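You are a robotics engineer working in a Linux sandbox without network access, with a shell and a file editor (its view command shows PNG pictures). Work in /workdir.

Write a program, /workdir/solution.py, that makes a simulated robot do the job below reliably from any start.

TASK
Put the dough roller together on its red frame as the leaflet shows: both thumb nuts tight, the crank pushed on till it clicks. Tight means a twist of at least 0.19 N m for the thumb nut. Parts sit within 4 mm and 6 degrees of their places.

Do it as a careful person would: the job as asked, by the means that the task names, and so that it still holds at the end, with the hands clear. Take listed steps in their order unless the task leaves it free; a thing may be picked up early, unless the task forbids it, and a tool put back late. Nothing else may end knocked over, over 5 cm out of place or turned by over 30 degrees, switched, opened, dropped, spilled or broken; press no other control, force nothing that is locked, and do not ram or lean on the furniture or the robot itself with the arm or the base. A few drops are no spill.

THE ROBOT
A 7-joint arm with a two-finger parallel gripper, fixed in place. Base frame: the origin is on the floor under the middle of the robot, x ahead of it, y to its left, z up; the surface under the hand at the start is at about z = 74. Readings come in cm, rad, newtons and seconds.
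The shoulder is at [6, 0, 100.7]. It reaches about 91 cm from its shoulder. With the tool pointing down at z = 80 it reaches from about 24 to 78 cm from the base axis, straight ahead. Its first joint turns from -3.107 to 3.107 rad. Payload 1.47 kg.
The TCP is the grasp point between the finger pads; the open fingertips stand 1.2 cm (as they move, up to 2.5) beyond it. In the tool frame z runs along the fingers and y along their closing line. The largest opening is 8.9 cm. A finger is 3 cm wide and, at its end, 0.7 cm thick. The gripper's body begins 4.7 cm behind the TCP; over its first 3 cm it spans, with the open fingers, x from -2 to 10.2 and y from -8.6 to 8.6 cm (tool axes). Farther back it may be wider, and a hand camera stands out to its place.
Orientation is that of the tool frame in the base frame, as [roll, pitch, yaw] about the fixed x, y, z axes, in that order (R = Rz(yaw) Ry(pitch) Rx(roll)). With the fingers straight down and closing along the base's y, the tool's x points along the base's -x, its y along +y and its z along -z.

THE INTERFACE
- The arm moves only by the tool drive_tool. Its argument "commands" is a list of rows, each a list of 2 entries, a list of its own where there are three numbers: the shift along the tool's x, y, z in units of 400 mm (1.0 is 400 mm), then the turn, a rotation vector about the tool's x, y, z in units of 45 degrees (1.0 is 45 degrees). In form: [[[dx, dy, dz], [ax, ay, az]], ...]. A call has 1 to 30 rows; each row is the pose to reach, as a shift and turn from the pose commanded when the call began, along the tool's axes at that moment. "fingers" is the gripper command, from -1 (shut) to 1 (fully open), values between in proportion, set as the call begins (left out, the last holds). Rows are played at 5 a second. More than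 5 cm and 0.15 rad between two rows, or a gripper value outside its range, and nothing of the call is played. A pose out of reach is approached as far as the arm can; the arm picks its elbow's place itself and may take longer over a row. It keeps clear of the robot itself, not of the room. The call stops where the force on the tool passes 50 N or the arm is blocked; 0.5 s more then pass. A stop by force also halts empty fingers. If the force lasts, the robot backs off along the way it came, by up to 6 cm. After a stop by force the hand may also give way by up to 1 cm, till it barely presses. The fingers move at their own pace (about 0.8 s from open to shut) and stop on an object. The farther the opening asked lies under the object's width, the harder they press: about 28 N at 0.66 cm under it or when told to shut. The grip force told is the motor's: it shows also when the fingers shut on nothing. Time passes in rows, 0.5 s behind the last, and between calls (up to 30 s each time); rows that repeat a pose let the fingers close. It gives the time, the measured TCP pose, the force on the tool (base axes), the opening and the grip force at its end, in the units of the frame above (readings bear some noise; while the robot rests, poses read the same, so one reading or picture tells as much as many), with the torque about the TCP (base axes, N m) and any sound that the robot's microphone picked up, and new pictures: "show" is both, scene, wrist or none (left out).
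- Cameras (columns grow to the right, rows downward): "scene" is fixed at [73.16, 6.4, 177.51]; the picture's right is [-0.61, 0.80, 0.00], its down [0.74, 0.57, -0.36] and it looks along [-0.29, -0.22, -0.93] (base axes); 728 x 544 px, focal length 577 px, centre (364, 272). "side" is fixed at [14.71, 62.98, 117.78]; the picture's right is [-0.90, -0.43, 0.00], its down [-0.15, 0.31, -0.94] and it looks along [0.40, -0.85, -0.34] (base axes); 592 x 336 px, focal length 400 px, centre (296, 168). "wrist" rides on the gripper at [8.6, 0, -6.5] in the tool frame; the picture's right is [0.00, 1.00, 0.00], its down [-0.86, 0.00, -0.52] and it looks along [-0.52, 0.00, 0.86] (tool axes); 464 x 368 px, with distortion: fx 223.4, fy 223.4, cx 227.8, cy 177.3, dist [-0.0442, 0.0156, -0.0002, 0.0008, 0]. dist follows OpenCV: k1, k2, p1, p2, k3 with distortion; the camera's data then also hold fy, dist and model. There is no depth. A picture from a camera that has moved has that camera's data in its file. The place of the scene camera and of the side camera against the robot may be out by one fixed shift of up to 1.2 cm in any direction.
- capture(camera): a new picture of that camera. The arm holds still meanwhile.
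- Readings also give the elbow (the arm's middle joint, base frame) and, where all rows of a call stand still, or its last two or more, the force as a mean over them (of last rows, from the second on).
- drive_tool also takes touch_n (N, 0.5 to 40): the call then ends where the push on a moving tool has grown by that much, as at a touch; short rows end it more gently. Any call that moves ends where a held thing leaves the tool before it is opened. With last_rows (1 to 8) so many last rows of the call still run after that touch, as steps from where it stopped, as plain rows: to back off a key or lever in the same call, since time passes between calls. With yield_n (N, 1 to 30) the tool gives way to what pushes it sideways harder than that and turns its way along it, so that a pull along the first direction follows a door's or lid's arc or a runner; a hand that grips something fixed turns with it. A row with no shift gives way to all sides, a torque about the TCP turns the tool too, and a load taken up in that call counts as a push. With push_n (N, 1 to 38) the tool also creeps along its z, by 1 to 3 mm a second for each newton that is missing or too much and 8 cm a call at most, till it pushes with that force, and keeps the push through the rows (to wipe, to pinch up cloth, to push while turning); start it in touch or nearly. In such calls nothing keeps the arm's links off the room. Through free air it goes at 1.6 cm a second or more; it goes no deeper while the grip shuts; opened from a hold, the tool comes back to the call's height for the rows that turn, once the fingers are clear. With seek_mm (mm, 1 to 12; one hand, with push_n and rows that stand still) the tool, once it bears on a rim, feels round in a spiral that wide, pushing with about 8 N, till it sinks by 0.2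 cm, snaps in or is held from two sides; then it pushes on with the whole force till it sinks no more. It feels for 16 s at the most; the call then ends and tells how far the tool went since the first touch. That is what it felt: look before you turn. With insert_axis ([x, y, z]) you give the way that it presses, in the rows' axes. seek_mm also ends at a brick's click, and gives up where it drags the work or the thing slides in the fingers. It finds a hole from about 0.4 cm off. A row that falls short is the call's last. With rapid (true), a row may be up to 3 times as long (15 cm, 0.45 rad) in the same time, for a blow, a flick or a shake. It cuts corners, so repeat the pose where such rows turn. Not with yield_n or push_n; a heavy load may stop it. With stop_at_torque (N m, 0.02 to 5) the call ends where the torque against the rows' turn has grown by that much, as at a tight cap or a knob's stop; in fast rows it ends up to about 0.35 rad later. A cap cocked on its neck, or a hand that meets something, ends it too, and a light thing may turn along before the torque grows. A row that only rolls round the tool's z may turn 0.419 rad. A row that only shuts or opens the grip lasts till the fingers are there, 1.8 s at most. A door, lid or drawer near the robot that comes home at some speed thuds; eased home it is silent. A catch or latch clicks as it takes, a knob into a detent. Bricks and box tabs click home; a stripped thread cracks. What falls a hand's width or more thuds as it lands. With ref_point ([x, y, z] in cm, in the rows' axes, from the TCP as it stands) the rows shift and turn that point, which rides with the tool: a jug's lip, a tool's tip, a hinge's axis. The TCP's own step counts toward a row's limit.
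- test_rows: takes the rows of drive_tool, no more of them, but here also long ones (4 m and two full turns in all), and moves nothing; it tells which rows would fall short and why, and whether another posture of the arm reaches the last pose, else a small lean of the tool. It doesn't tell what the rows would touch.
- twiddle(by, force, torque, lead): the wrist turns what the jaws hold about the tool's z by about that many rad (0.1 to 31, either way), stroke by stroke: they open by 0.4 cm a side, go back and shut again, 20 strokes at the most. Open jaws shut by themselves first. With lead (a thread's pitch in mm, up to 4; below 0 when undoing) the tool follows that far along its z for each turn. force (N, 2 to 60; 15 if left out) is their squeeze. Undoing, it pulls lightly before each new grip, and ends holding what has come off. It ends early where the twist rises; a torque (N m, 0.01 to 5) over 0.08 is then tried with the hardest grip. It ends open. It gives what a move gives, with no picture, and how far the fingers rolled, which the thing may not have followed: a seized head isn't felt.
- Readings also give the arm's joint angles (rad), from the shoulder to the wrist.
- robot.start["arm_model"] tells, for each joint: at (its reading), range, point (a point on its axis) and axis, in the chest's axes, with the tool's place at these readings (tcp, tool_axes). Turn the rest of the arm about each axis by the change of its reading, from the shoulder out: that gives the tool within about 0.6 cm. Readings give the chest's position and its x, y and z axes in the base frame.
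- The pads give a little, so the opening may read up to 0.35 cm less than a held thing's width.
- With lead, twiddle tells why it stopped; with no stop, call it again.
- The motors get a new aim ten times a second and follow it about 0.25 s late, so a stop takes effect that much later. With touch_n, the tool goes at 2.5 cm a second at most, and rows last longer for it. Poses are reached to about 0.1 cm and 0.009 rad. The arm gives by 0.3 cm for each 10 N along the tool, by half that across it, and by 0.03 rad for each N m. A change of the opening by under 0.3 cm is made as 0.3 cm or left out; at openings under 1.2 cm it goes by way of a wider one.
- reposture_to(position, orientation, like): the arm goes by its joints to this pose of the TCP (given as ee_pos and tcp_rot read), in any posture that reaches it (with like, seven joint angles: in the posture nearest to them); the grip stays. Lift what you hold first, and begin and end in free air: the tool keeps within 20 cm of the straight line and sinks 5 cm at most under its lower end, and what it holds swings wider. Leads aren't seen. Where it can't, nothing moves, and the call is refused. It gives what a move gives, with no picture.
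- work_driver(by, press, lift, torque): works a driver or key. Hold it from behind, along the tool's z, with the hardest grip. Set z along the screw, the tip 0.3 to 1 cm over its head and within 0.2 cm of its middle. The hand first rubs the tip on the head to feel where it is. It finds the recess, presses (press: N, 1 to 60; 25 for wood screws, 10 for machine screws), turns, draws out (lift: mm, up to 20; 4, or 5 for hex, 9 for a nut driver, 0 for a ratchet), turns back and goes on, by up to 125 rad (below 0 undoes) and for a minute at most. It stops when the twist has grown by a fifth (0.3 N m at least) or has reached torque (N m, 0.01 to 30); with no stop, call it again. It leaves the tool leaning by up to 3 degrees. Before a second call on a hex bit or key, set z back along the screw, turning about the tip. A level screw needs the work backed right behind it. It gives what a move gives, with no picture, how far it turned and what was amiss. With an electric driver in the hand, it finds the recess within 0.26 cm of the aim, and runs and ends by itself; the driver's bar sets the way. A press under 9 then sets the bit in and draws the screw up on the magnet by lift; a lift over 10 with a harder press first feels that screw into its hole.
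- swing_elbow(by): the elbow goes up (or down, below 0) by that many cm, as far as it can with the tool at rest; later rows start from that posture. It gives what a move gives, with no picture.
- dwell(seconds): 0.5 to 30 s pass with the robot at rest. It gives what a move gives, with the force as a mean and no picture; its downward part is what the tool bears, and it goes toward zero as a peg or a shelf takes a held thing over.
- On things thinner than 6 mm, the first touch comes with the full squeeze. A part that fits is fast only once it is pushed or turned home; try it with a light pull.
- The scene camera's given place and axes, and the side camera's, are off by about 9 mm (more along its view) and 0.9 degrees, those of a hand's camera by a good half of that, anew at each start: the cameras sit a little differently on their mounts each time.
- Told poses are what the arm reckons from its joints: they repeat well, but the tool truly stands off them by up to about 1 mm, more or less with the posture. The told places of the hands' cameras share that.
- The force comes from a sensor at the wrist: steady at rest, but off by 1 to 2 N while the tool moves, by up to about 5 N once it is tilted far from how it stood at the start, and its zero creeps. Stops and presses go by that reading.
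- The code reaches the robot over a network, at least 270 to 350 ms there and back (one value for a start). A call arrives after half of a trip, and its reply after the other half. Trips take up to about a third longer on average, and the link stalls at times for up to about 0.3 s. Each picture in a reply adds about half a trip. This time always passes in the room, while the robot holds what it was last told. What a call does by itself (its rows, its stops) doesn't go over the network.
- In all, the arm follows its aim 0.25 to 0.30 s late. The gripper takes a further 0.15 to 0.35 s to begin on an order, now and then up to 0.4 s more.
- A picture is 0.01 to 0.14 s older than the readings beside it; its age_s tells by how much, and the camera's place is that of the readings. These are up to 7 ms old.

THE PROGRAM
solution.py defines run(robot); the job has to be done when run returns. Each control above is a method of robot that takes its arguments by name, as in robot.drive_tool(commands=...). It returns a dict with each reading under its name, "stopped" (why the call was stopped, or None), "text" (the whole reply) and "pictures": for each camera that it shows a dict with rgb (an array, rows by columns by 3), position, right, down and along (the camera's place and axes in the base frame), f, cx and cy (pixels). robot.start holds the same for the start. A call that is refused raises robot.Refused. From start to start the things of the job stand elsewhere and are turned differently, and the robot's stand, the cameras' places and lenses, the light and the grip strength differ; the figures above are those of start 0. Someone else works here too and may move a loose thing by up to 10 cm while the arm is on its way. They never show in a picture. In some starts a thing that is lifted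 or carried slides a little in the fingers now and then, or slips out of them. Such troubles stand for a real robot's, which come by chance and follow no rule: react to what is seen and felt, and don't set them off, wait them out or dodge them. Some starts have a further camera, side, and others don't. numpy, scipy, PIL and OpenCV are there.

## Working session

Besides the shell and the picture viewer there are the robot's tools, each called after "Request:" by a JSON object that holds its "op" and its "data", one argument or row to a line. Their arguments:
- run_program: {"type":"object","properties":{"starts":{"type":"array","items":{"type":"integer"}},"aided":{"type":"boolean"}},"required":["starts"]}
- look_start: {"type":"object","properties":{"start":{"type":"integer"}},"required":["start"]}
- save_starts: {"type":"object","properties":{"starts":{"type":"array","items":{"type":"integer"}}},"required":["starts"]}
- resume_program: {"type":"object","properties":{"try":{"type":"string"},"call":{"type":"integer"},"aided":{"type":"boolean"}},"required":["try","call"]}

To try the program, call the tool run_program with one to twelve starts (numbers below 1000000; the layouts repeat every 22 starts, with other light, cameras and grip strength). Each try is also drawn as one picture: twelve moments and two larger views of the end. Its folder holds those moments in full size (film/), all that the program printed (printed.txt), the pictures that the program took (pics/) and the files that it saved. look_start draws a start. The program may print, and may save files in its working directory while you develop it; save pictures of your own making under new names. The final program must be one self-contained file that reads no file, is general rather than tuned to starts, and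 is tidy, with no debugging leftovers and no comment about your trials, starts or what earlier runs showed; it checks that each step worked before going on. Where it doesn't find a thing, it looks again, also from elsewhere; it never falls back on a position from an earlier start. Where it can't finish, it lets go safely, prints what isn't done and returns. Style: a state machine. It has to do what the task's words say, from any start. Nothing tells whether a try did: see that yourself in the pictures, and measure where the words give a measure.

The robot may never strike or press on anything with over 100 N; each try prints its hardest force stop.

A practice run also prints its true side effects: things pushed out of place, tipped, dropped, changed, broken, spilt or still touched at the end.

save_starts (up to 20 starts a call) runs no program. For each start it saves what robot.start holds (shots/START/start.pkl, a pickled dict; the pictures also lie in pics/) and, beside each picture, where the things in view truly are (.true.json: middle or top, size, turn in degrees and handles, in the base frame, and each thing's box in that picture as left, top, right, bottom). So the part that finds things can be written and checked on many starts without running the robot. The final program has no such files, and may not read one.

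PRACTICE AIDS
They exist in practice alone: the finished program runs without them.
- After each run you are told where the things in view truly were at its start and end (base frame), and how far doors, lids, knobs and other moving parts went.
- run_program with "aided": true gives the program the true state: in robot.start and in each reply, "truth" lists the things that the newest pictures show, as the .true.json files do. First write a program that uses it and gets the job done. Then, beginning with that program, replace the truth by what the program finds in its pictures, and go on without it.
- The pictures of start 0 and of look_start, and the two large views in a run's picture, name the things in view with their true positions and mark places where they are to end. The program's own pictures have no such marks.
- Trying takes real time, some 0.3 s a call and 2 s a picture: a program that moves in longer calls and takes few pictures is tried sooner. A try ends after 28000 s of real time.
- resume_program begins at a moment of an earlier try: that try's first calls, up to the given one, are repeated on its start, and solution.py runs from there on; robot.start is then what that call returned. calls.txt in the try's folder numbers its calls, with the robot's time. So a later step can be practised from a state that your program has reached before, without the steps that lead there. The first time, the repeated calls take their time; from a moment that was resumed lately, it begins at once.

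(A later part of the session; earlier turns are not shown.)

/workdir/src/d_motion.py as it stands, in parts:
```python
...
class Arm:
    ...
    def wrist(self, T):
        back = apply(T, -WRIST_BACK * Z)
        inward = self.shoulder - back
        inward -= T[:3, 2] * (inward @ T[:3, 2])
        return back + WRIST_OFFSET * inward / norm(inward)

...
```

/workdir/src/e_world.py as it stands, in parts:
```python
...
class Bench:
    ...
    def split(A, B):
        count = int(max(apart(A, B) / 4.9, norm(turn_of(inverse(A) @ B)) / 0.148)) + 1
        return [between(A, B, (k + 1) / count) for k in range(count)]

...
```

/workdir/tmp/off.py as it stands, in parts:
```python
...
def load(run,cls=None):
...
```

Request:
{"op": "run_program", "data": {
  "starts": [92,93,94,95,96,97,98,99,100,101,102,103]
}}

```text
start 92: the program ran to its end; ended at 895 s after 239 calls; force stops 0; side effects: none; picture: runs/028_start92/film.png
truly, at the start (base frame, cm): brass bearing block middle [66.5, -32.1, 74.9], turned 76.0 degrees; brass bearing block middle [61.4, -20.8, 74.9], turned -156.0 degrees; spacer block middle [58.9, -28.2, 75.7], turned 77.0 degrees; spacer block middle [39.7, -16.8, 75.7], turned -109.0 degrees; top block middle [77.7, -41.7, 75.2], turned -20.0 degrees; top block middle [49.6, -28.3, 75.2], turned 125.0 degrees; long-axled roller middle [46.0, 20.9, 76.4], turned -32.0 degrees; short-axled roller middle [52.5, 18.1, 76.4], turned -32.0 degrees; feed board middle [65.2, 13.1, 74.5], turned 67.0 degrees; feed board middle [78.2, -14.3, 74.5], turned -84.0 degrees; top plate middle [70.7, -10.4, 74.5], turned 89.0 degrees; crank middle [69.2, -26.0, 74.9], turned 10.0 degrees; thumb nut middle [52.9, -41.7, 74.7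], turned -31.0 degrees; thumb nut middle [48.5, -13.7, 74.7], turned -128.0 degrees
truly, at the end (base frame, cm): brass bearing block middle [60.8, 3.1, 80.1], turned 90.0 degrees; brass bearing block middle [60.8, -10.1, 80.1], turned -90.0 degrees; spacer block middle [60.8, 3.1, 82.7], turned 90.0 degrees; spacer block middle [60.8, -10.1, 82.7], turned -90.0 degrees; top block middle [60.8, 3.1, 85.7], turned 90.0 degrees; top block middle [60.8, -10.1, 85.7], turned 91.0 degrees; long-axled roller middle [60.8, -3.8, 80.9], turned -180.0 degrees; short-axled roller middle [60.8, -2.9, 84.4], turned 0.0 degrees; feed board middle [56.3, -3.4, 81.9], turned 90.0 degrees; feed board middle [65.1, -3.4, 81.9], turned 90.0 degrees; top plate middle [60.8, -3.4, 87.4], turned -90.0 degrees; crank middle [60.9, -14.3, 78.7], turned 9.0 degrees; thumb nut middle [58.8, 3.1, 88.7], turned -38.0 degrees; thumb nut middle [62.8, -10.1, 88.7], turned -152.0 degrees; roller rest middle [49.4, 19.4, 75.0], turned -121.0 degrees
The dough roller is put together.

start 93: the program ran to its end; ended at 1013 s after 272 calls; force stops 0; side effects: none; picture: runs/028_start93/film.png
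truly, at the start (base frame, cm): brass bearing block middle [59.1, -40.2, 74.9], turned -179.0 degrees; brass bearing block middle [69.3, -39.4, 74.9], turned -13.0 degrees; spacer block middle [38.1, -35.8, 75.7], turned 100.0 degrees; spacer block middle [42.0, -23.3, 75.7], turned 87.0 degrees; top block middle [47.4, -12.3, 75.2], turned -3.0 degrees; top block middle [59.5, -27.3, 75.2], turned -141.0 degrees; long-axled roller middle [47.2, 9.1, 76.4], turned 18.0 degrees; short-axled roller middle [53.5, 12.1, 76.4], turned 18.0 degrees; feed board middle [73.6, -3.2, 74.5], turned -141.0 degrees; feed board middle [73.7, -17.6, 74.5], turned -84.0 degrees; top plate middle [68.5, 11.9, 74.5], turned -81.0 degrees; crank middle [74.0, -29.3, 74.9], turned 8.0 degrees; thumb nut middle [62.8, -49.1, 74.7], turned -160.0 degrees; thumb nut middle [47.7, -38.6, 74.7], turned 179.0 degrees
truly, at the end (base frame, cm): brass bearing block middle [60.8, -20.0, 80.1], turned -90.0 degrees; brass bearing block middle [60.8, -6.8, 80.1], turned -90.0 degrees; spacer block middle [60.8, -6.8, 82.7], turned 90.0 degrees; spacer block middle [60.8, -20.1, 82.7], turned 90.0 degrees; top block middle [60.8, -20.1, 85.7], turned 90.0 degrees; top block middle [60.8, -6.9, 85.7], turned -90.0 degrees; long-axled roller middle [60.9, -13.7, 80.9], turned -180.0 degrees; short-axled roller middle [60.8, -12.9, 84.4], turned 0.0 degrees; feed board middle [56.4, -13.4, 81.9], turned 90.0 degrees; feed board middle [65.2, -13.4, 81.9], turned -89.0 degrees; top plate middle [60.8, -13.4, 87.4], turned -90.0 degrees; crank middle [60.9, -24.3, 78.7], turned 2.0 degrees; thumb nut middle [58.8, -6.9, 88.7], turned 46.0 degrees; thumb nut middle [62.8, -20.1, 88.7], turned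 177.0 degrees; roller rest middle [50.2, 10.6, 75.0], turned -72.0 degrees
setback: the part has left the fingers
The dough roller is put together.

start 94: the program ran to its end; ended at 913 s after 247 calls; force stops 0; side effects: none; picture: runs/028_start94/film.png
truly, at the start (base frame, cm): brass bearing block middle [38.0, -2.6, 74.9], turned 75.0 degrees; brass bearing block middle [33.5, -12.7, 74.9], turned 174.0 degrees; spacer block middle [41.6, -17.3, 75.7], turned -86.0 degrees; spacer block middle [44.7, -26.6, 75.7], turned -57.0 degrees; top block middle [53.2, -38.3, 75.2], turned 129.0 degrees; top block middle [78.2, -23.6, 75.2], turned 120.0 degrees; long-axled roller middle [44.3, 21.8, 76.4], turned -32.0 degrees; short-axled roller middle [50.7, 18.9, 76.4], turned -32.0 degrees; feed board middle [70.4, 8.9, 74.5], turned 3.0 degrees; feed board middle [64.6, -8.9, 74.5], turned -164.0 degrees; top plate middle [69.8, 31.4, 74.5], turned -36.0 degrees; crank middle [66.7, -21.9, 74.9], turned 16.0 degrees; thumb nut middle [75.6, -30.4, 74.7], turned -74.0 degrees; thumb nut middle [59.9, -30.7, 74.7], turned -138.0 degrees
truly, at the end (base frame, cm): brass bearing block middle [55.8, 8.2, 80.1], turned 90.0 degrees; brass bearing block middle [55.8, -5.1, 80.1], turned -90.0 degrees; spacer block middle [55.8, -5.0, 82.7], turned -90.0 degrees; spacer block middle [55.8, 8.2, 82.7], turned -90.0 degrees; top block middle [55.8, -5.1, 85.7], turned 90.0 degrees; top block middle [55.8, 8.2, 85.7], turned -90.0 degrees; long-axled roller middle [55.8, 1.2, 80.9], turned -180.0 degrees; short-axled roller middle [55.8, 2.1, 84.4], turned 0.0 degrees; feed board middle [60.1, 1.6, 81.9], turned -90.0 degrees;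 feed board middle [51.4, 1.6, 81.9], turned -90.0 degrees; top plate middle [55.9, 1.6, 87.4], turned 90.0 degrees; crank middle [55.9, -9.3, 78.7], turned 53.0 degrees; thumb nut middle [53.8, 8.1, 88.7], turned -82.0 degrees; thumb nut middle [57.8, -5.1, 88.7], turned -151.0 degrees; roller rest middle [47.5, 20.4, 75.0], turned -122.0 degrees
setback: the fingers did not get hold of the brass bearing block
The dough roller is put together.

start 95: the program ran to its end; ended at 918 s after 233 calls; force stops 0; side effects: none; picture: runs/028_start95/film.png
truly, at the start (base frame, cm): brass bearing block middle [69.2, -37.6, 74.9], turned 91.0 degrees; brass bearing block middle [58.4, 17.1, 74.9], turned 84.0 degrees; spacer block middle [46.6, -24.8, 75.7], turned -96.0 degrees; spacer block middle [58.4, -13.8, 75.7], turned 54.0 degrees; top block middle [48.0, -20.3, 75.2], turned -72.0 degrees; top block middle [53.0, -35.8, 75.2], turned -60.0 degrees; long-axled roller middle [42.0, 25.5, 76.4], turned -6.0 degrees; short-axled roller middle [49.0, 25.8, 76.4], turned -6.0 degrees; feed board middle [35.7, -0.8, 74.5], turned -43.0 degrees; feed board middle [72.6, -5.4, 74.5], turned 90.0 degrees; top plate middle [62.3, 34.3, 74.5], turned -47.0 degrees; crank middle [59.9, -21.0, 74.9], turned 27.0 degrees; thumb nut middle [73.0, -23.4, 74.7], turned 123.0 degrees; thumb nut middle [38.6, -9.9, 74.7], turned 144.0 degrees; roller rest middle [45.6, 25.6, 75.0], turned -96.0 degrees; chilled dough ball middle [51.7, 51.4, 75.6], turned -108.0 degrees
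truly, at the end (base frame, cm): brass bearing block middle [55.8, 8.2, 80.1], turned 90.0 degrees; brass bearing block middle [55.8, -5.1, 80.1], turned 90.0 degrees; spacer block middle [55.8, -5.1, 82.7], turned -90.0 degrees; spacer block middle [55.8, 8.2, 82.7], turned 90.0 degrees; top block middle [55.8, -5.1, 85.7], turned -90.0 degrees; top block middle [55.8, 8.2, 85.7], turned -90.0 degrees; long-axled roller middle [55.8, 1.3, 80.9], turned 0.0 degrees; short-axled roller middle [55.8, 2.1, 84.4], turned 0.0 degrees; feed board middle [51.4, 1.6, 81.9], turned 90.0 degrees; feed board middle [60.2, 1.6, 81.9], turned -90.0 degrees; top plate middle [55.8, 1.6, 87.4], turned 90.0 degrees; crank middle [55.7, -9.3, 78.7], turned 180.0 degrees; thumb nut middle [53.8, 8.1, 88.7], turned 104.0 degrees; thumb nut middle [57.8, -5.1, 88.7], turned 29.0 degrees
setback: the part has left the fingers
The dough roller is put together.

start 96: the program ran to its end; ended at 1087 s after 272 calls; force stops 0; side effects: none; picture: runs/028_start96/film.png
truly, at the start (base frame, cm): brass bearing block middle [47.2, -2.4, 74.9], turned -54.0 degrees; brass bearing block middle [75.0, -47.4, 74.9], turned -79.0 degrees; spacer block middle [60.5, -38.3, 75.7], turned 115.0 degrees; spacer block middle [72.1, -38.2, 75.7], turned 80.0 degrees; top block middle [59.9, -43.2, 75.2], turned 126.0 degrees; top block middle [34.5, -18.8, 75.2], turned -62.0 degrees; long-axled roller middle [47.6, 11.3, 76.4], turned 19.0 degrees; short-axled roller middle [53.9, 14.5, 76.4], turned 19.0 degrees; feed board middle [67.0, -2.3, 74.5], turned -76.0 degrees; feed board middle [68.3, -17.6, 74.5], turned -82.0 degrees; top plate middle [67.3, 14.3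, 74.5], turned 105.0 degrees; crank middle [62.0, -30.3, 74.9], turned 22.0 degrees; thumb nut middle [52.2, -49.1, 74.7], turned -32.0 degrees; thumb nut middle [54.0, -30.0, 74.7], turned -84.0 degrees
truly, at the end (base frame, cm): brass bearing block middle [55.8, -20.1, 80.1], turned -90.0 degrees; brass bearing block middle [55.8, -6.8, 80.1], turned 90.0 degrees; spacer block middle [55.8, -20.1, 82.7], turned 90.0 degrees; spacer block middle [55.8, -6.8, 82.7], turned 90.0 degrees; top block middle [55.8, -6.8, 85.7], turned 90.0 degrees; top block middle [55.8, -20.1, 85.7], turned -90.0 degrees; long-axled roller middle [55.9, -13.7, 81.0], turned 180.0 degrees; short-axled roller middle [55.8, -12.9, 84.4], turned 0.0 degrees; feed board middle [51.4, -13.4, 81.9], turned -90.0 degrees; feed board middle [60.2, -13.4, 81.9], turned 90.0 degrees; top plate middle [55.9, -13.5, 87.4], turned -90.0 degrees; crank middle [55.9, -24.3, 78.8], turned 0.0 degrees; thumb nut middle [53.8, -6.9, 88.7], turned -37.0 degrees; thumb nut middle [57.8, -20.1, 88.7], turned -79.0 degrees; roller rest middle [50.9, 12.9, 75.0], turned -71.0 degrees
setback: the part has left the fingers
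setback: the part has left the fingers
The dough roller is put together.

start 97: the program ran to its end; ended at 975 s after 265 calls; force stops 0; side effects: none; picture: runs/028_start97/film.png
truly, at the start (base frame, cm): brass bearing block middle [44.9, -16.5, 74.9], turned 43.0 degrees; brass bearing block middle [45.9, -25.8, 74.9], turned 50.0 degrees; spacer block middle [74.0, -26.6, 75.7], turned -10.0 degrees; spacer block middle [56.1, -32.2, 75.7], turned 70.0 degrees; top block middle [54.7, -24.7, 75.2], turned -14.0 degrees; top block middle [74.9, -35.4, 75.2], turned 167.0 degrees; long-axled roller middle [52.8, 17.2, 76.4], turned 11.0 degrees; short-axled roller middle [59.5, 19.4, 76.4], turned 11.0 degrees; feed board middle [74.3, -3.8, 74.5], turned -52.0 degrees; feed board middle [41.4, -3.5, 74.5], turned 139.0 degrees; top plate middle [73.8, 17.2, 74.5], turned 13.0 degrees; crank middle [66.4, -31.2, 74.9], turned -5.0 degrees; thumb nut middle [69.9, -43.5, 74.7], turned 143.0 degrees; thumb nut middle [72.0, -15.8, 74.7], turned -162.0 degrees
truly, at the end (base frame, cm): brass bearing block middle [60.8, -15.1, 80.1], turned 90.0 degrees; brass bearing block middle [60.8, -1.8, 80.1], turned 90.0 degrees; spacer block middle [60.8, -1.8, 82.7], turned 90.0 degrees; spacer block middle [60.8, -15.1, 82.7], turned 90.0 degrees; top block middle [60.8, -15.1, 85.7], turned 90.0 degrees; top block middle [60.8, -1.9, 85.7], turned 90.0 degrees; long-axled roller middle [60.8, -8.7, 80.9], turned 180.0 degrees; short-axled roller middle [60.8, -7.9, 84.4], turned 0.0 degrees; feed board middle [65.2, -8.4, 81.9], turned 90.0 degrees; feed board middle [56.4, -8.4, 81.9], turned -90.0 degrees; top plate middle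 [60.8, -8.4, 87.4], turned 90.0 degrees; crank middle [60.8, -19.3, 78.7], turned 176.0 degrees; thumb nut middle [58.8, -1.9, 88.7], turned 130.0 degrees; thumb nut middle [62.8, -15.1, 88.7], turned 170.0 degrees
setback: the fingers did not get hold of the brass bearing block
setback: the arm was held up on its way
The dough roller is put together.

start 98: the program ran to its end; ended at 911 s after 237 calls; force stops 0; side effects: none; picture: runs/028_start98/film.png
truly, at the start (base frame, cm): brass bearing block middle [57.5, -24.8, 74.9], turned -34.0 degrees; brass bearing block middle [68.3, -12.5, 74.9], turned 124.0 degrees; spacer block middle [61.8, -51.3, 75.7], turned 177.0 degrees; spacer block middle [74.8, -39.9, 75.7], turned -8.0 degrees; top block middle [49.8, -23.4, 75.2], turned -87.0 degrees; top block middle [42.4, -12.7, 75.2], turned -56.0 degrees; long-axled roller middle [50.5, 15.0, 76.4], turned 21.0 degrees; short-axled roller middle [56.7, 18.4, 76.4], turned 21.0 degrees; feed board middle [67.3, -1.6, 74.5], turned -86.0 degrees; feed board middle [53.9, -36.4, 74.5], turned -37.0 degrees; top plate middle [70.6, 19.6, 74.5], turned -83.0 degrees; crank middle [71.7, -19.4, 74.9], turned 6.0 degrees; thumb nut middle [63.7, -21.5, 74.7], turned -17.0 degrees; thumb nut middle [67.6, -31.9, 74.7], turned -15.0 degrees
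truly, at the end (base frame, cm): brass bearing block middle [55.8, -15.1, 80.1], turned -90.0 degrees; spacer block middle [55.8, -15.0, 82.7], turned -90.0 degrees; spacer block middle [55.8, -1.8, 82.7], turned -90.0 degrees; top block middle [55.8, -1.9, 85.7], turned -91.0 degrees; top block middle [55.8, -15.0, 85.7], turned -90.0 degrees; long-axled roller middle [55.8, -8.7, 80.9], turned 180.0 degrees; short-axled roller middle [55.8, -7.9, 84.4], turned 0.0 degrees; feed board middle [60.2, -8.4, 81.9], turned -90.0 degrees; feed board middle [51.4, -8.4, 81.9], turned 90.0 degrees; top plate middle [55.8, -8.4, 87.4], turned -90.0 degrees; crank middle [55.8, -19.3, 78.7], turned 172.0 degrees; thumb nut middle [57.8, -15.1, 88.7], turned -43.0 degrees; thumb nut middle [53.8, -1.9, 88.7], turned -26.0 degrees
The dough roller is put together.

start 99: the program ran to its end; ended at 1078 s after 295 calls; force stops 0; side effects: none; picture: runs/028_start99/film.png
truly, at the start (base frame, cm): brass bearing block middle [74.1, -32.8, 74.9], turned -67.0 degrees; brass bearing block middle [58.0, -50.0, 74.9], turned -90.0 degrees; spacer block middle [38.2, -8.4, 75.7], turned 142.0 degrees; spacer block middle [36.3, -31.2, 75.7], turned 157.0 degrees; top block middle [42.3, -34.4, 75.2], turned -108.0 degrees; top block middle [66.7, -43.6, 75.2], turned -12.0 degrees; long-axled roller middle [49.4, 9.0, 76.4], turned -3.0 degrees; short-axled roller middle [56.4, 9.6, 76.4], turned -3.0 degrees; feed board middle [70.5, -9.2, 74.5], turned -175.0 degrees; feed board middle [70.0, -21.1, 74.5], turned 42.0 degrees; top plate middle [69.4, 10.8, 74.5], turned 119.0 degrees; crank middle [63.7, -32.3, 74.9], turned -15.0 degrees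; thumb nut middle [53.9, -38.6, 74.7], turned -83.0 degrees; thumb nut middle [66.7, -55.4, 74.7], turned -156.0 degrees
truly, at the end (base frame, cm): brass bearing block middle [55.8, -6.8, 80.1], turned -90.0 degrees; brass bearing block middle [55.8, -20.1, 80.1], turned -90.0 degrees; spacer block middle [55.8, -20.0, 82.7], turned 90.0 degrees; spacer block middle [55.8, -6.8, 82.7], turned -90.0 degrees; top block middle [55.8, -20.0, 85.7], turned -90.0 degrees; top block middle [55.8, -6.9, 85.7], turned -90.0 degrees; long-axled roller middle [55.8, -13.7, 80.9], turned -180.0 degrees; short-axled roller middle [55.8, -12.8, 84.4], turned 0.0 degrees; feed board middle [51.4, -13.4, 81.9], turned -90.0 degrees; feed board middle [60.1, -13.4, 81.9], turned 90.0 degrees; top plate middle [55.8, -13.5, 87.4], turned -90.0 degrees; crank middle [55.8, -24.3, 78.7], turned 172.0 degrees; thumb nut middle [57.8, -20.1, 88.7], turned -78.0 degrees; thumb nut middle [53.8, -6.9, 88.7], turned -153.0 degrees; roller rest middle [53.1, 9.3, 75.0], turned -93.0 degrees
setback: the part has left the fingers
setback: the part has left the fingers
The dough roller is put together.

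start 100: the program ran to its end; ended at 886 s after 231 calls; force stops 0; side effects: none; picture: runs/028_start100/film.png
truly, at the start (base frame, cm): brass bearing block middle [46.6, 3.2, 74.9], turned -107.0 degrees; brass bearing block middle [46.0, -8.4, 74.9], turned -31.0 degrees; spacer block middle [59.5, -11.5, 75.7], turned -105.0 degrees; spacer block middle [53.5, -41.2, 75.7], turned -159.0 degrees; top block middle [42.2, -2.8, 75.2], turned 20.0 degrees; top block middle [71.7, -15.3, 75.2], turned -46.0 degrees; long-axled roller middle [40.5, 29.3, 76.4], turned -27.0 degrees; short-axled roller middle [47.2, 27.0, 76.4], turned -27.0 degrees; feed board middle [70.9, 0.6, 74.5], turned -113.0 degrees; feed board middle [69.5, -26.7, 74.5], turned 101.0 degrees; top plate middle [64.9, 22.4, 74.5], turned 113.0 degrees; crank middle [59.1, -17.5, 74.9], turned 4.0 degrees; thumb nut middle [64.7, -10.3, 74.7], turned 177.0 degrees; thumb nut middle [49.3, -33.7, 74.7], turned 114.0 degrees
truly, at the end (base frame, cm): brass bearing block middle [55.8, -5.1, 80.1], turned -90.0 degrees; brass bearing block middle [55.8, 8.2, 80.1], turned 90.0 degrees; spacer block middle [55.8, -5.1, 82.7], turned -90.0 degrees; spacer block middle [55.8, 8.2, 82.7], turned -90.0 degrees; top block middle [55.8, -5.1, 85.7], turned 89.0 degrees; top block middle [55.8, 8.2, 85.7], turned -90.0 degrees; long-axled roller middle [55.9, 1.3, 80.9], turned -180.0 degrees; short-axled roller middle [55.8, 2.0, 84.4], turned 0.0 degrees; feed board middle [51.4, 1.6, 81.9], turned -90.0 degrees; feed board middle [60.1, 1.6, 81.9], turned 90.0 degrees; top plate middle [55.9, 1.5, 87.4], turned -90.0 degrees; crank middle [55.9, -9.3, 78.7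], turned 2.0 degrees; thumb nut middle [53.8, 8.1, 88.7], turned 142.0 degrees; thumb nut middle [57.8, -5.1, 88.7], turned 123.0 degrees
The dough roller is put together.

start 101: the program ran to its end; ended at 899 s after 229 calls; force stops 0; side effects: none; picture: runs/028_start101/film.png
truly, at the start (base frame, cm): brass bearing block middle [67.6, 4.6, 74.9], turned 163.0 degrees; brass bearing block middle [54.1, -18.5, 74.9], turned 157.0 degrees; spacer block middle [41.7, 1.1, 75.7], turned 53.0 degrees; spacer block middle [42.9, -11.3, 75.7], turned -153.0 degrees; top block middle [67.2, -10.7, 75.2], turned 51.0 degrees; top block middle [44.0, -16.7, 75.2], turned 136.0 degrees; long-axled roller middle [38.3, 22.8, 76.4], turned -7.0 degrees; short-axled roller middle [45.4, 22.9, 76.4], turned -7.0 degrees; feed board middle [68.3, 16.1, 74.5], turned -1.0 degrees; feed board middle [72.0, -30.9, 74.5], turned -130.0 degrees; top plate middle [68.6, 30.4, 74.5], turned -127.0 degrees; crank middle [66.3, -17.1, 74.9], turned -1.0 degrees; thumb nut middle [61.7, -25.6, 74.7], turned 122.0 degrees; thumb nut middle [37.0, 0.2, 74.7], turned 96.0 degrees; roller rest middle [42.0, 22.8, 75.0], turned -97.0 degrees
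truly, at the end (base frame, cm): brass bearing block middle [55.8, 8.2, 80.1], turned 90.0 degrees; brass bearing block middle [55.8, -5.1, 80.1], turned 90.0 degrees; spacer block middle [55.8, -5.1, 82.7], turned 90.0 degrees; spacer block middle [55.8, 8.2, 82.7], turned -90.0 degrees; top block middle [55.8, 8.2, 85.7], turned 90.0 degrees; top block middle [55.8, -5.1, 85.7], turned 91.0 degrees; long-axled roller middle [55.9, 1.2, 80.9], turned -180.0 degrees; short-axled roller middle [55.8, 2.3, 84.4], turned 0.0 degrees; feed board middle [51.4, 1.6, 81.9], turned -90.0 degrees; feed board middle [60.2, 1.6, 81.9], turned 91.0 degrees; top plate middle [55.8, 1.5, 87.4], turned -90.0 degrees; crank middle [55.9, -9.3, 78.7], turned 1.0 degrees; thumb nut middle [53.8, 8.1, 88.7], turned 97.0 degrees; thumb nut middle [57.8, -5.1, 88.7], turned 55.0 degrees; roller rest middle [42.0, 22.8, 75.0], turned -97.0 degrees
setback: the part has left the fingers
The dough roller is put together.

start 102: the program ran to its end; ended at 1162 s after 297 calls; force stops 0; side effects: none; picture: runs/028_start102/film.png
truly, at the start (base frame, cm): brass bearing block middle [65.3, -39.9, 74.9], turned -167.0 degrees; brass bearing block middle [72.9, -49.5, 74.9], turned 117.0 degrees; spacer block middle [75.4, -41.4, 75.7], turned 6.0 degrees; spacer block middle [52.3, -41.4, 75.7], turned -74.0 degrees; top block middle [64.7, -19.2, 75.2], turned -19.0 degrees; top block middle [44.4, -20.1, 75.2], turned 37.0 degrees; long-axled roller middle [40.9, 12.3, 76.4], turned -23.0 degrees; short-axled roller middle [47.8, 10.5, 76.4], turned -23.0 degrees; feed board middle [67.9, -3.9, 74.5], turned 142.0 degrees; feed board middle [70.8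, -21.0, 74.5], turned -90.0 degrees; top plate middle [64.2, 15.5, 74.5], turned -77.0 degrees; crank middle [59.9, -27.7, 74.9], turned 11.0 degrees; thumb nut middle [49.8, -50.1, 74.7], turned -85.0 degrees; thumb nut middle [40.0, -28.1, 74.7], turned -149.0 degrees; roller rest middle [44.5, 11.4, 75.0], turned -113.0 degrees
truly, at the end (base frame, cm): brass bearing block middle [55.8, -20.1, 80.1], turned -90.0 degrees; brass bearing block middle [55.8, -6.8, 80.1], turned 90.0 degrees; spacer block middle [55.8, -20.0, 82.7], turned -90.0 degrees; spacer block middle [55.8, -6.8, 82.7], turned -90.0 degrees; top block middle [55.8, -6.8, 85.7], turned -90.0 degrees; top block middle [55.8, -20.0, 85.7], turned 90.0 degrees; long-axled roller middle [55.8, -13.7, 80.9], turned 0.0 degrees; short-axled roller middle [55.7, -12.9, 84.4], turned 0.0 degrees; feed board middle [51.4, -13.4, 81.9], turned -90.0 degrees; feed board middle [60.2, -13.4, 81.9], turned -89.0 degrees; top plate middle [55.8, -13.4, 87.4], turned -90.0 degrees; crank middle [55.8, -24.3, 78.7], turned 34.0 degrees; thumb nut middle [53.8, -6.9, 88.7], turned -81.0 degrees; thumb nut middle [57.8, -20.1, 88.7], turned -152.0 degrees; roller rest middle [44.4, 11.4, 75.0], turned -113.0 degrees
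setback: the part has left the fingers
setback: the top block is not on its seat
setback: the part has left the fingers
setback: the part has left the fingers
The dough roller is put together.

start 103: the program ran to its end; ended at 989 s after 258 calls; force stops 0; side effects: none; picture: runs/028_start103/film.png
truly, at the start (base frame, cm): brass bearing block middle [51.1, 16.7, 74.9], turned -96.0 degrees; brass bearing block middle [73.9, -10.9, 74.9], turned 129.0 degrees; spacer block middle [62.9, -14.4, 75.7], turned -20.0 degrees; spacer block middle [79.6, -23.5, 75.7], turned 175.0 degrees; top block middle [33.0, -21.3, 75.2], turned 53.0 degrees; top block middle [58.9, -15.0, 75.2], turned 178.0 degrees; long-axled roller middle [45.2, 30.6, 76.4], turned -30.0 degrees; short-axled roller middle [51.8, 28.0, 76.4], turned -30.0 degrees; feed board middle [70.8, 19.5, 74.5], turned -63.0 degrees; feed board middle [42.9, -13.1, 74.5], turned -21.0 degrees; top plate middle [70.3, 30.4, 74.5], turned -2.0 degrees; crank middle [67.6, -20.6, 74.9], turned -2.0 degrees; thumb nut middle [67.8, 5.2, 74.7], turned 49.0 degrees; thumb nut middle [62.9, -32.3, 74.7], turned -33.0 degrees
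truly, at the end (base frame, cm): brass bearing block middle [55.8, -5.1, 80.1], turned -90.0 degrees; brass bearing block middle [55.8, 8.2, 80.1], turned -90.0 degrees; spacer block middle [55.8, -5.1, 82.7], turned -90.0 degrees; spacer block middle [55.8, 8.2, 82.7], turned 90.0 degrees; top block middle [55.8, -5.0, 85.7], turned 90.0 degrees; long-axled roller middle [55.9, 1.3, 80.9], turned -180.0 degrees; short-axled roller middle [55.8, 2.2, 84.4], turned 0.0 degrees; feed board middle [60.2, 1.6, 81.9], turned -90.0 degrees; feed board middle [51.4, 1.6, 81.9], turned -90.0 degrees; top plate middle [55.9, 1.6, 87.4], turned 90.0 degrees; crank middle [55.9, -9.3, 78.7], turned 13.0 degrees; thumb nut middle [57.8, -5.1, 88.7], turned -18.0 degrees; thumb nut middle [53.8, 8.1, 88.7], turned -46.0 degrees
setback: the part has left the fingers
setback: the part has left the fingers
setback: the fingers did not get hold of the thumb nut
The dough roller is put together.
```

View /workdir/runs/028_start98/film.png

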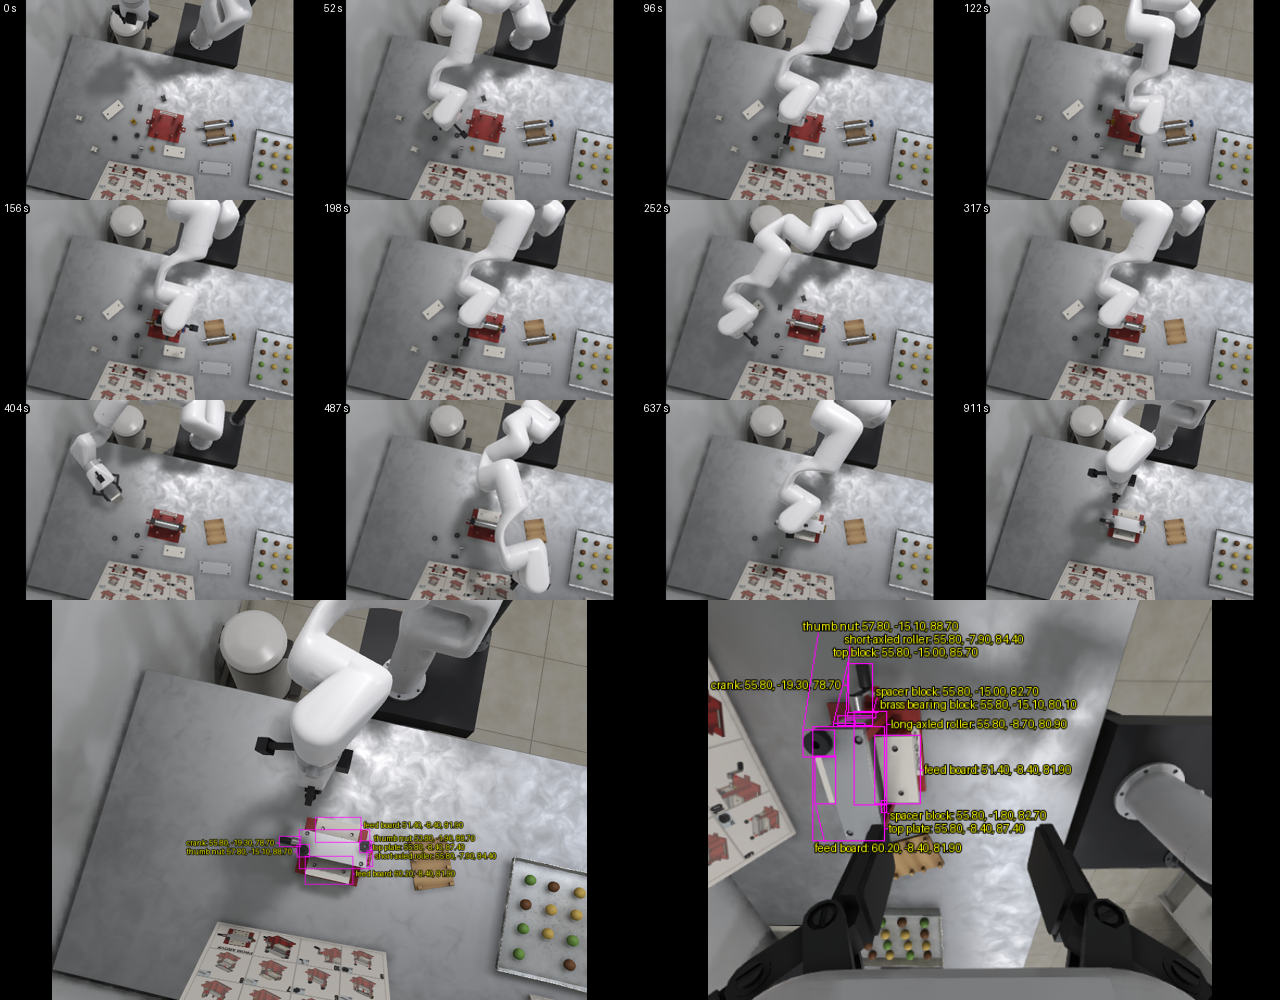

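View /workdir/runs/028_start103/film.png

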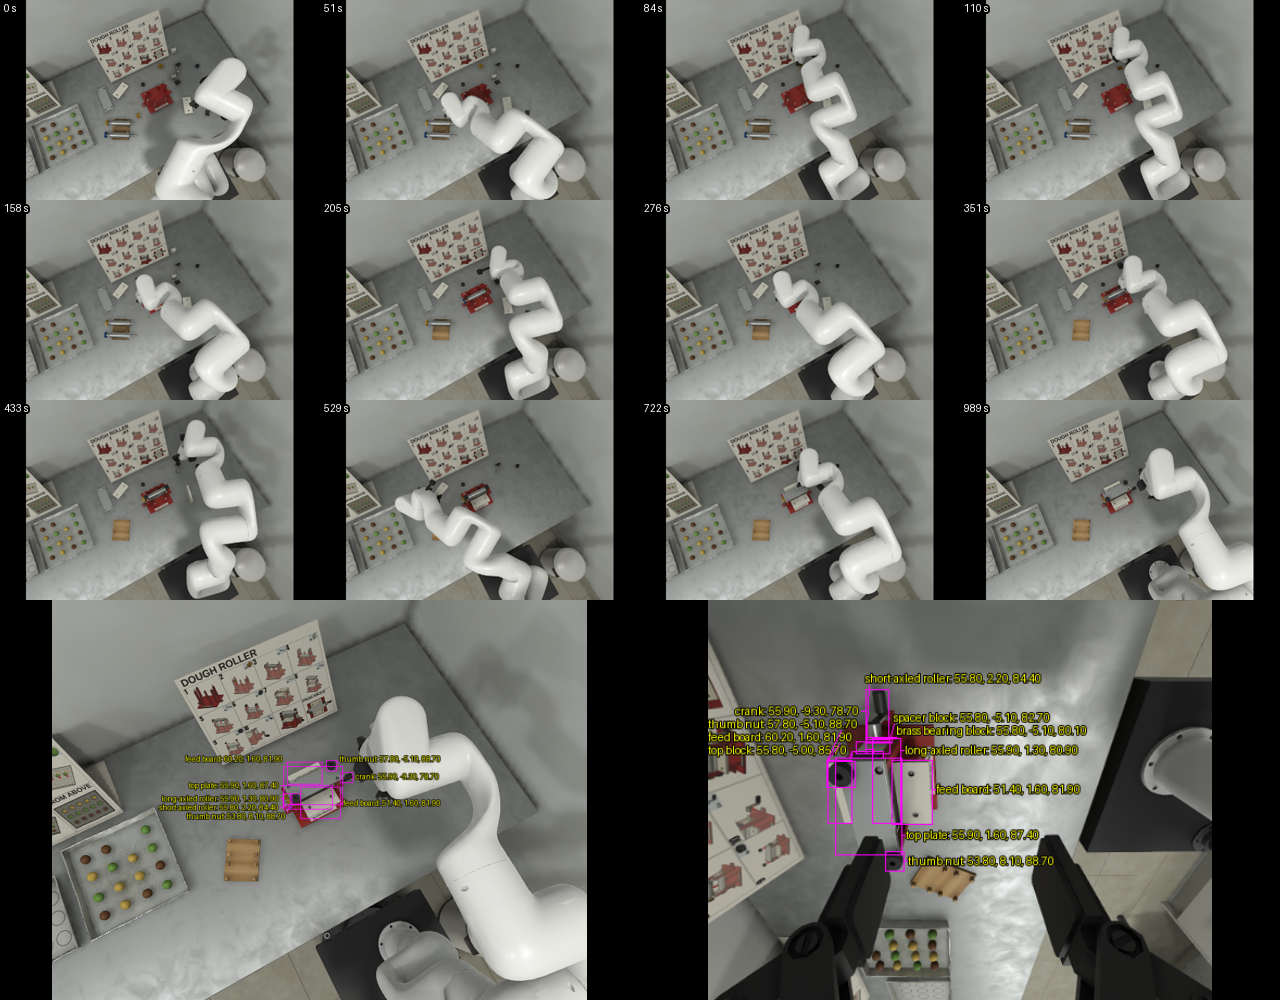

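```bash
cd /workdir; cp solution.py tmp/clean_c.py; cp -r src tmp/src_c; ls runs/028_start97 runs/028_start97/film; ls runs/028_start97/pics | wc -l; head -5 runs/028_start97/calls.txt; grep -n -i -E "stop|short|block" runs/028_start97/calls.txt | head -30
```

```text
runs/028_start97:
calls.txt
film
film.png
pics
printed.txt
solution.py

runs/028_start97/film:
00_0s.png
01_52s.png
02_89s.png
03_128s.png
04_160s.png
05_203s.png
06_267s.png
07_334s.png
08_412s.png
09_550s.png
10_753s.png
11_975s.png
178
1 3.0 s reposture_to
2 4.4 s drive_tool
3 8.0 s drive_tool
4 11.6 s drive_tool
5 15.2 s drive_tool
```

```bash
cd /workdir && ls runs/028_start103/pics | tr '\n' ' ' | head -c 1800; echo; cat runs/028_start103/pics/$(ls runs/028_start103/pics | grep json | sed -n 30p) | head -c 600; echo; python3 - <<'E'
import json,glob,numpy as np
for s,fy in ((103,8.2),(98,-1.8)):
    for f in sorted(glob.glob(f'/workdir/runs/028_start{s}/pics/*wrist.json')):
        d=json.load(open(f)); p=np.array(d['position'])
        if abs(p[1]-fy)<12 and abs(p[0]-55.8)<16: print(s,f.split('/')[-1],p.round(1))
E
cat runs/028_start97/printed.txt; grep -n "held up" src/*.py
```

```text
000_scene.json 000_scene.png 000_side.json 000_side.png 000_wrist.json 000_wrist.png 002_wrist.json 002_wrist.png 003_wrist.json 003_wrist.png 005_wrist.json 005_wrist.png 006_wrist.json 006_wrist.png 008_wrist.json 008_wrist.png 010_wrist.json 010_wrist.png 011_wrist.json 011_wrist.png 015_wrist.json 015_wrist.png 018_wrist.json 018_wrist.png 026_wrist.json 026_wrist.png 028_wrist.json 028_wrist.png 032_wrist.json 032_wrist.png 038_wrist.json 038_wrist.png 040_wrist.json 040_wrist.png 041_wrist.json 041_wrist.png 043_wrist.json 043_wrist.png 047_wrist.json 047_wrist.png 050_wrist.json 050_wrist.png 060_wrist.json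 060_wrist.png 061_wrist.json 061_wrist.png 065_wrist.json 065_wrist.png 067_wrist.json 067_wrist.png 075_wrist.json 075_wrist.png 076_wrist.json 076_wrist.png 080_wrist.json 080_wrist.png 082_wrist.json 082_wrist.png 089_wrist.json 089_wrist.png 090_wrist.json 090_wrist.png 094_wrist.json 094_wrist.png 096_wrist.json 096_wrist.png 101_wrist.json 101_wrist.png 104_wrist.json 104_wrist.png 107_wrist.json 107_wrist.png 114_wrist.json 114_wrist.png 115_wrist.json 115_wrist.png 118_wrist.json 118_wrist.png 121_wrist.json 121_wrist.png 128_wrist.json 128_wrist.png 129_wrist.json 129_wrist.png 132_wrist.json 132_wrist.png 134_wrist.json 134_wrist.png 144_wrist.json 144_wrist.png 145_wrist.json 145_wrist.png 148_wrist.json 148_wrist.png 151_wrist.json 151_wrist.png 157_wrist.json 157_wrist.png 158_wrist.json 158_wrist.png 162_wrist.json 162_wrist.png 164_wrist.json 164_wrist.png 170_wrist.json 170_wrist.png 176_wrist.json 176_wrist.png 178_wrist.json 178_wrist.png 179_wrist.json 179_wrist.png 180_wrist.json 180_wrist.png 186_wrist.json 186_wrist.png 190_wrist.json 190_wrist.png 197_wrist.json 197_wrist.png 198_scene.json 198_scene.png 205_wrist.json 205_wrist.png 208_
{"position": [59.88, 1.88, 100.98], "right": [0.0025, -1.0, -0.0014], "down": [-0.858, -0.003, 0.5138], "along": [-0.5138, -0.0001, -0.858], "f": 223.4, "cx": 227.8, "cy": 177.3, "fy": 223.4, "dist": [-0.0442, 0.0156, -0.0002, 0.0008, 0], "model": "radial", "age_s": 0.018}
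103 005_wrist.json [ 68.   10.9 105.8]
103 006_wrist.json [ 47.5  16.6 105.8]
103 011_wrist.json [59.4 15.7 89.6]
103 015_wrist.json [59.4 15.8 83.6]
103 026_wrist.json [ 60.    1.9 100.9]
103 050_wrist.json [64.2  8.2 97.2]
103 060_wrist.json [ 59.8   1.1 101. ]
103 067_wrist.json [55.6 11.  97.4]
103 075_wrist.json [ 55.6  11.8 101. ]
103 089_wrist.json [ 59.9   1.9 101. ]
103 107_wrist.json [64.2  7.9 98.8]
103 114_wrist.json [ 60.    1.1 101. ]
103 121_wrist.json [55.7 11.1 97.4]
103 128_wrist.json [ 55.5  11.9 101.6]
103 144_wrist.json [ 59.8   2.2 101.1]
103 151_wrist.json [63.8  8.5 96.8]
103 157_wrist.json [ 59.9   1.1 101.6]
103 197_wrist.json [53.3 16.3 85.8]
103 205_wrist.json [56.3 16.4 84.3]
103 208_wrist.json [ 53.7   1.5 100.9]
103 215_wrist.json [68.   8.5 83. ]
103 225_wrist.json [70.2 16.8 85.7]
103 233_wrist.json [67.2 16.8 84.4]
103 236_wrist.json [ 62.4   1.6 101. ]
103 243_wrist.json [55.6 10.1 98.5]
103 249_wrist.json [ 55.4  12.  103.9]
103 278_wrist.json [62.2  8.1 98.8]
103 287_wrist.json [ 63.7   6.1 105. ]
98 001_wrist.json [ 41.9 -13.2 105.8]
98 004_wrist.json [ 70.9  -5.8 105.8]
98 005_wrist.json [ 52.7   5.  105.8]
98 028_wrist.json [ 59.9  -8.2 101. ]
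98 036_wrist.json [64.2 -1.9 97.3]
98 044_wrist.json [ 60.  -9. 101.]
98 052_wrist.json [55.6  1.  97.4]
98 060_wrist.json [ 55.6   1.7 101. ]
98 088_wrist.json [ 60.   -8.2 101. ]
98 106_wrist.json [64.2 -2.  98.6]
98 113_wrist.json [ 60.1  -9.1 100.9]
98 120_wrist.json [55.8  0.9 97.4]
98 127_wrist.json [ 55.8   1.8 101.5]
98 128_wrist.json [49.3 -7.9 90.1]
98 131_wrist.json [49.4 -8.  84.2]
98 143_wrist.json [ 59.9  -8.1 101.5]
98 151_wrist.json [63.9 -2.  97.7]
98 159_wrist.json [ 60.   -9.  101.5]
98 179_wrist.json [53.5  6.2 85.7]
98 187_wrist.json [56.5  6.3 84.1]
98 190_wrist.json [ 53.7  -8.7 101. ]
98 191_wrist.json [67.1 -0.9 93.1]
98 195_wrist.json [67. -1. 87.]
98 197_wrist.json [69.8 -7.7 83. ]
98 208_wrist.json [70.6  6.5 85.7]
98 216_wrist.json [67.5  6.7 84.2]
98 219_wrist.json [ 62.4  -8.7 101. ]
98 226_wrist.json [55.7 -0.1 98.5]
98 232_wrist.json [ 55.5   1.7 104. ]
98 248_wrist.json [ 62.   -5.8 104.9]
98 254_wrist.json [62.3 -1.8 99. ]
98 263_wrist.json [ 64.   -2.5 105. ]
setback: the fingers did not get hold of the brass bearing block
setback: the arm was held up on its way
The dough roller is put together.
src/e_world.py:141:        raise Setback("the arm was held up on its way")
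src/h_fitting.py:72:        raise Setback("the arm was held up on its way")
```

```bash
cd /workdir && cat src/d_motion.py
```

```text
# ---------------------------------------------------------------- moving

class Setback(Exception):
    """A step did not go as it should."""

    weight = 1


class Deadlock(Setback):
    """A whole search has shown no way to go on."""

    weight = 4


class Lost(Setback):
    """The held part has left the fingers."""


def tool_pose(position, yaw, lean=(0, 0)):
    """The tool pointing down, with its camera's side away from `yaw`, then leaned so that it points along `lean`."""
    return pose(position, (lean[1], -lean[0], 0)) @ pose(turn=(0, 0, yaw)) @ POINTING_DOWN


def gap(shape, T, other, U, within):
    """The distance between two bodies, or `within` if it is larger."""
    least = within
    radius = norm(other.hi.max(axis=0) - other.lo.min(axis=0)) / 2
    if shape.distance(other.middle(inverse(T) @ U)[None])[0] > radius + within:
        return within
    for a, b, M in ((shape, other, inverse(U) @ T), (other, shape, inverse(T) @ U)):
        points = apply(M, a.outline(Z * 1e3)[0] if a.limbs else a.points)
        points = points[((points > b.lo.min(axis=0) - within) & (points < b.hi.max(axis=0) + within)).all(axis=1)]
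        if len(points):
            least = min(least, b.distance(points).min())
    return least


class Arm:
    """The robot's arm: its readings, its reach and its moves."""

    def __init__(self, robot):
        self.robot = robot
        start = robot.start
        self.shoulder = np.array(start["chest position"]) + start["arm_model"]["point"][1]
        self.mounts = {name: np.eye(4) for name in ("scene", "side", "wrist")}
        self.holding = None
        self.read(start)
        self.aim = self.at.copy()

    def read(self, reply):
        self.reply = reply
        self.at = pose(reply["ee_pos"], Rotation.from_euler("xyz", reply["tcp_rot"]).as_rotvec())
        self.opening = reply["opening"]
        self.force = np.array(reply.get("mean force", reply["contact_force"]))  # DEV

    def picture(self, camera="wrist", reply=None):
        """The camera's picture from a reply that holds one, or else a new one."""
        reply = reply or self.reply
        if camera not in reply.get("pictures", {}):
            reply = self.robot.capture(camera=camera)
        hand = hand_shape(self.opening)
        own = [(hand.fingers, self.at)] if camera == "wrist" else [(hand, self.at)] + self.links()
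        return Picture(camera, reply["pictures"][camera], self.mounts, self.at, own)

    def wrist(self, T):
        back = apply(T, -WRIST_BACK * Z)
        inward = self.shoulder - back
        inward -= T[:3, 2] * (inward @ T[:3, 2])
        return back + WRIST_OFFSET * inward / norm(inward)

    def slack(self, T):
        """By how much the arm could stretch beyond this pose."""
        return UPPER_ARM + FOREARM - norm(self.wrist(T) - self.shoulder)

    def spine(self, T):
        """Points along the wrist and the forearm, with the elbow up."""
        wrist = self.wrist(T)
        length = min(norm(wrist - self.shoulder), UPPER_ARM + FOREARM)
        out = (wrist - self.shoulder) / norm(wrist - self.shoulder)
        up = (Z - out * out[2]) / norm(Z - out * out[2])
        along = (UPPER_ARM ** 2 - FOREARM ** 2 + length ** 2) / (2 * length)
        elbow = self.shoulder + along * out + np.sqrt(max(UPPER_ARM ** 2 - along ** 2, 0)) * up
        return np.vstack([apply(T, np.outer((-21, -25), Z)), np.linspace(wrist, elbow, 8)])

    def links(self):
        """Boxes round the arm's links as they stand."""
        elbow = np.array(self.reply["elbow"])
        points = np.vstack([self.spine(self.at)[:2], np.linspace(self.wrist(self.at), elbow, 5),
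                            np.linspace(elbow, self.shoulder, 4), self.shoulder - np.outer((10, 20), Z)])
        boxes = Shape()
        for point in points:
            boxes.solid(*(point[:, None] + (-7.5, 7.5)))
        return [(boxes, np.eye(4))]

    def polar(self, T):
        """Bearing, radius, height, twist and lean: straight lines in these keep the wrist joints in range."""
        offset = T[:3, 3] - self.shoulder
        bearing = np.arctan2(offset[1], offset[0])
        axis = T[:3, 2]
        lean = axis[:2] / max(norm(axis[:2]), 1e-9) * np.arccos(np.clip(-axis[2], -1, 1))
        yaw = yaw_of(inverse(pose(turn=(lean[1], -lean[0], 0))) @ T @ POINTING_DOWN)
        lean = apply(pose(turn=(0, 0, -bearing)), (*lean, 0))[:2]
        return np.array([bearing, norm(offset[:2]), T[2, 3], (yaw - bearing) % (2 * np.pi), *lean])

    def posture(self):
        """The polar form of the present aim, with the twist that the last joint really has."""
        q = self.polar(self.aim)
        q[3] += 2 * np.pi * round((np.pi - self.reply["joint angles"][6] - q[3]) / (2 * np.pi))
        return q

    def unpolar(self, q):
        return pose((*self.shoulder[:2], 0), (0, 0, q[0])) @ tool_pose((q[1], 0, q[2]), q[3], q[4:])

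    def bend(self, T):
        """About how far the wrist is bent forward; near zero its joints have to swing widely."""
        _, radius, _, _, outward, _ = self.polar(T)
        return (1.1 * radius - 20) * DEG - 1.45 * outward

    def reaches(self, T, slack=0.8):
        """Whether the arm stretches so far and its last joint, which a sideways lean also turns, stays in range."""
        (_, radius, _, twist, _, sideways), bend = self.polar(T), self.bend(T)
        swing = np.clip(1.15 * np.arctan2(np.sin(sideways) * np.cos(bend), max(np.sin(bend), 0.02)), -1.9, 1.9)
        return radius > (19 if bend > 12 * DEG else 26) and self.slack(T) > slack \
            and max(abs(twist - np.pi), abs(twist - np.pi + swing)) < 165 * DEG

    def pulled_in(self, T, slack=1.0):
        for _ in range(6):
            short = slack - self.slack(T)
            if short < 0.05:
                break
            T = self.unpolar(self.polar(T) - (0, short, 0, 0, 0, 0))
        return T

    def drive(self, path, opening=None, **options):
        """Plays one call of poses; tells whether it ran to its end."""
        steps = [inverse(self.aim) @ T for T in path]
        rows = [[(D[:3, 3] / 40).tolist(), (turn_of(D) / (np.pi / 4)).tolist()] for D in steps]
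        if opening is not None:
            options["fingers"] = float(np.clip(2 * opening / FULL_OPENING - 1, -1, 1))
        before = self.aim
        self.read(self.robot.drive_tool(commands=rows, **options))
        whole = not self.reply["stopped"] and not any(key.startswith("out of reach") for key in self.reply)
        self.aim = path[-1]
        if not whole:
            line = [between(A, B, k) for A, B in zip([before] + path, path) for k in np.linspace(0, 1, 21)]
            self.aim = min(line, key=lambda T: apart(T, self.at) + 10 * norm(turn_of(inverse(T) @ self.at)))
        if apart(self.aim, self.at) > 0.7 or norm(turn_of(inverse(self.aim) @ self.at)) > 0.05:
            self.aim, whole = self.at, False
        if "the measured one" in self.reply["text"]:
            self.aim = self.at
        if self.holding and (self.opening < 0.55 * self.holding or "left the tool" in (self.reply["stopped"] or "")):
            raise Lost("the part has left the fingers")
        return whole

    def follow(self, path, opening=None, show=None, **options):
        """Plays a path of any length; the picture is taken at its end."""
        calls = -(-len(path) // 30)
        for k, rows in enumerate(np.array_split(np.arange(len(path)), calls)):
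            if show and k == calls - 1:
                options["show"] = show
            if not self.drive([path[i] for i in rows], opening, **options):
                return False
        return True

    def straighten(self, T):
        """Goes to a pose by the joints, into the posture with the elbow up."""
        bearing, _, _, twist, _, _ = self.polar(T)
        like = [float(bearing), 0.2, 0.0, 1.7, 0.0, 1.25, float(np.pi - twist)]
        orientation = Rotation.from_matrix(T[:3, :3]).as_euler("xyz").tolist()
        self.read(self.robot.reposture_to(position=T[:3, 3].tolist(), orientation=orientation, like=like))
        self.aim = T if apart(T, self.at) < 0.5 else self.at

    def line(self, goal, step=2.0, start=None):
        start = self.aim if start is None else start
        count = max(apart(start, goal) / step, norm(turn_of(inverse(start) @ goal)) / min(0.14, step / 8), 1)
        count = int(np.ceil(count - 1e-6))
        return [between(start, goal, (k + 1) / count) for k in range(count)]

    def trim(self, goal, tries=2, **options):
        """Takes out what the measured pose still lacks; for use in free air."""
        for _ in range(tries):
            if apart(goal, self.at) < 0.035 and norm(turn_of(inverse(goal) @ self.at)) < 0.003:
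                break
            self.aim = self.at
            self.follow(self.line(goal, 1.0), **options)

    def grip(self, opening, rows=4):
        self.drive([self.aim] * rows, opening)
```

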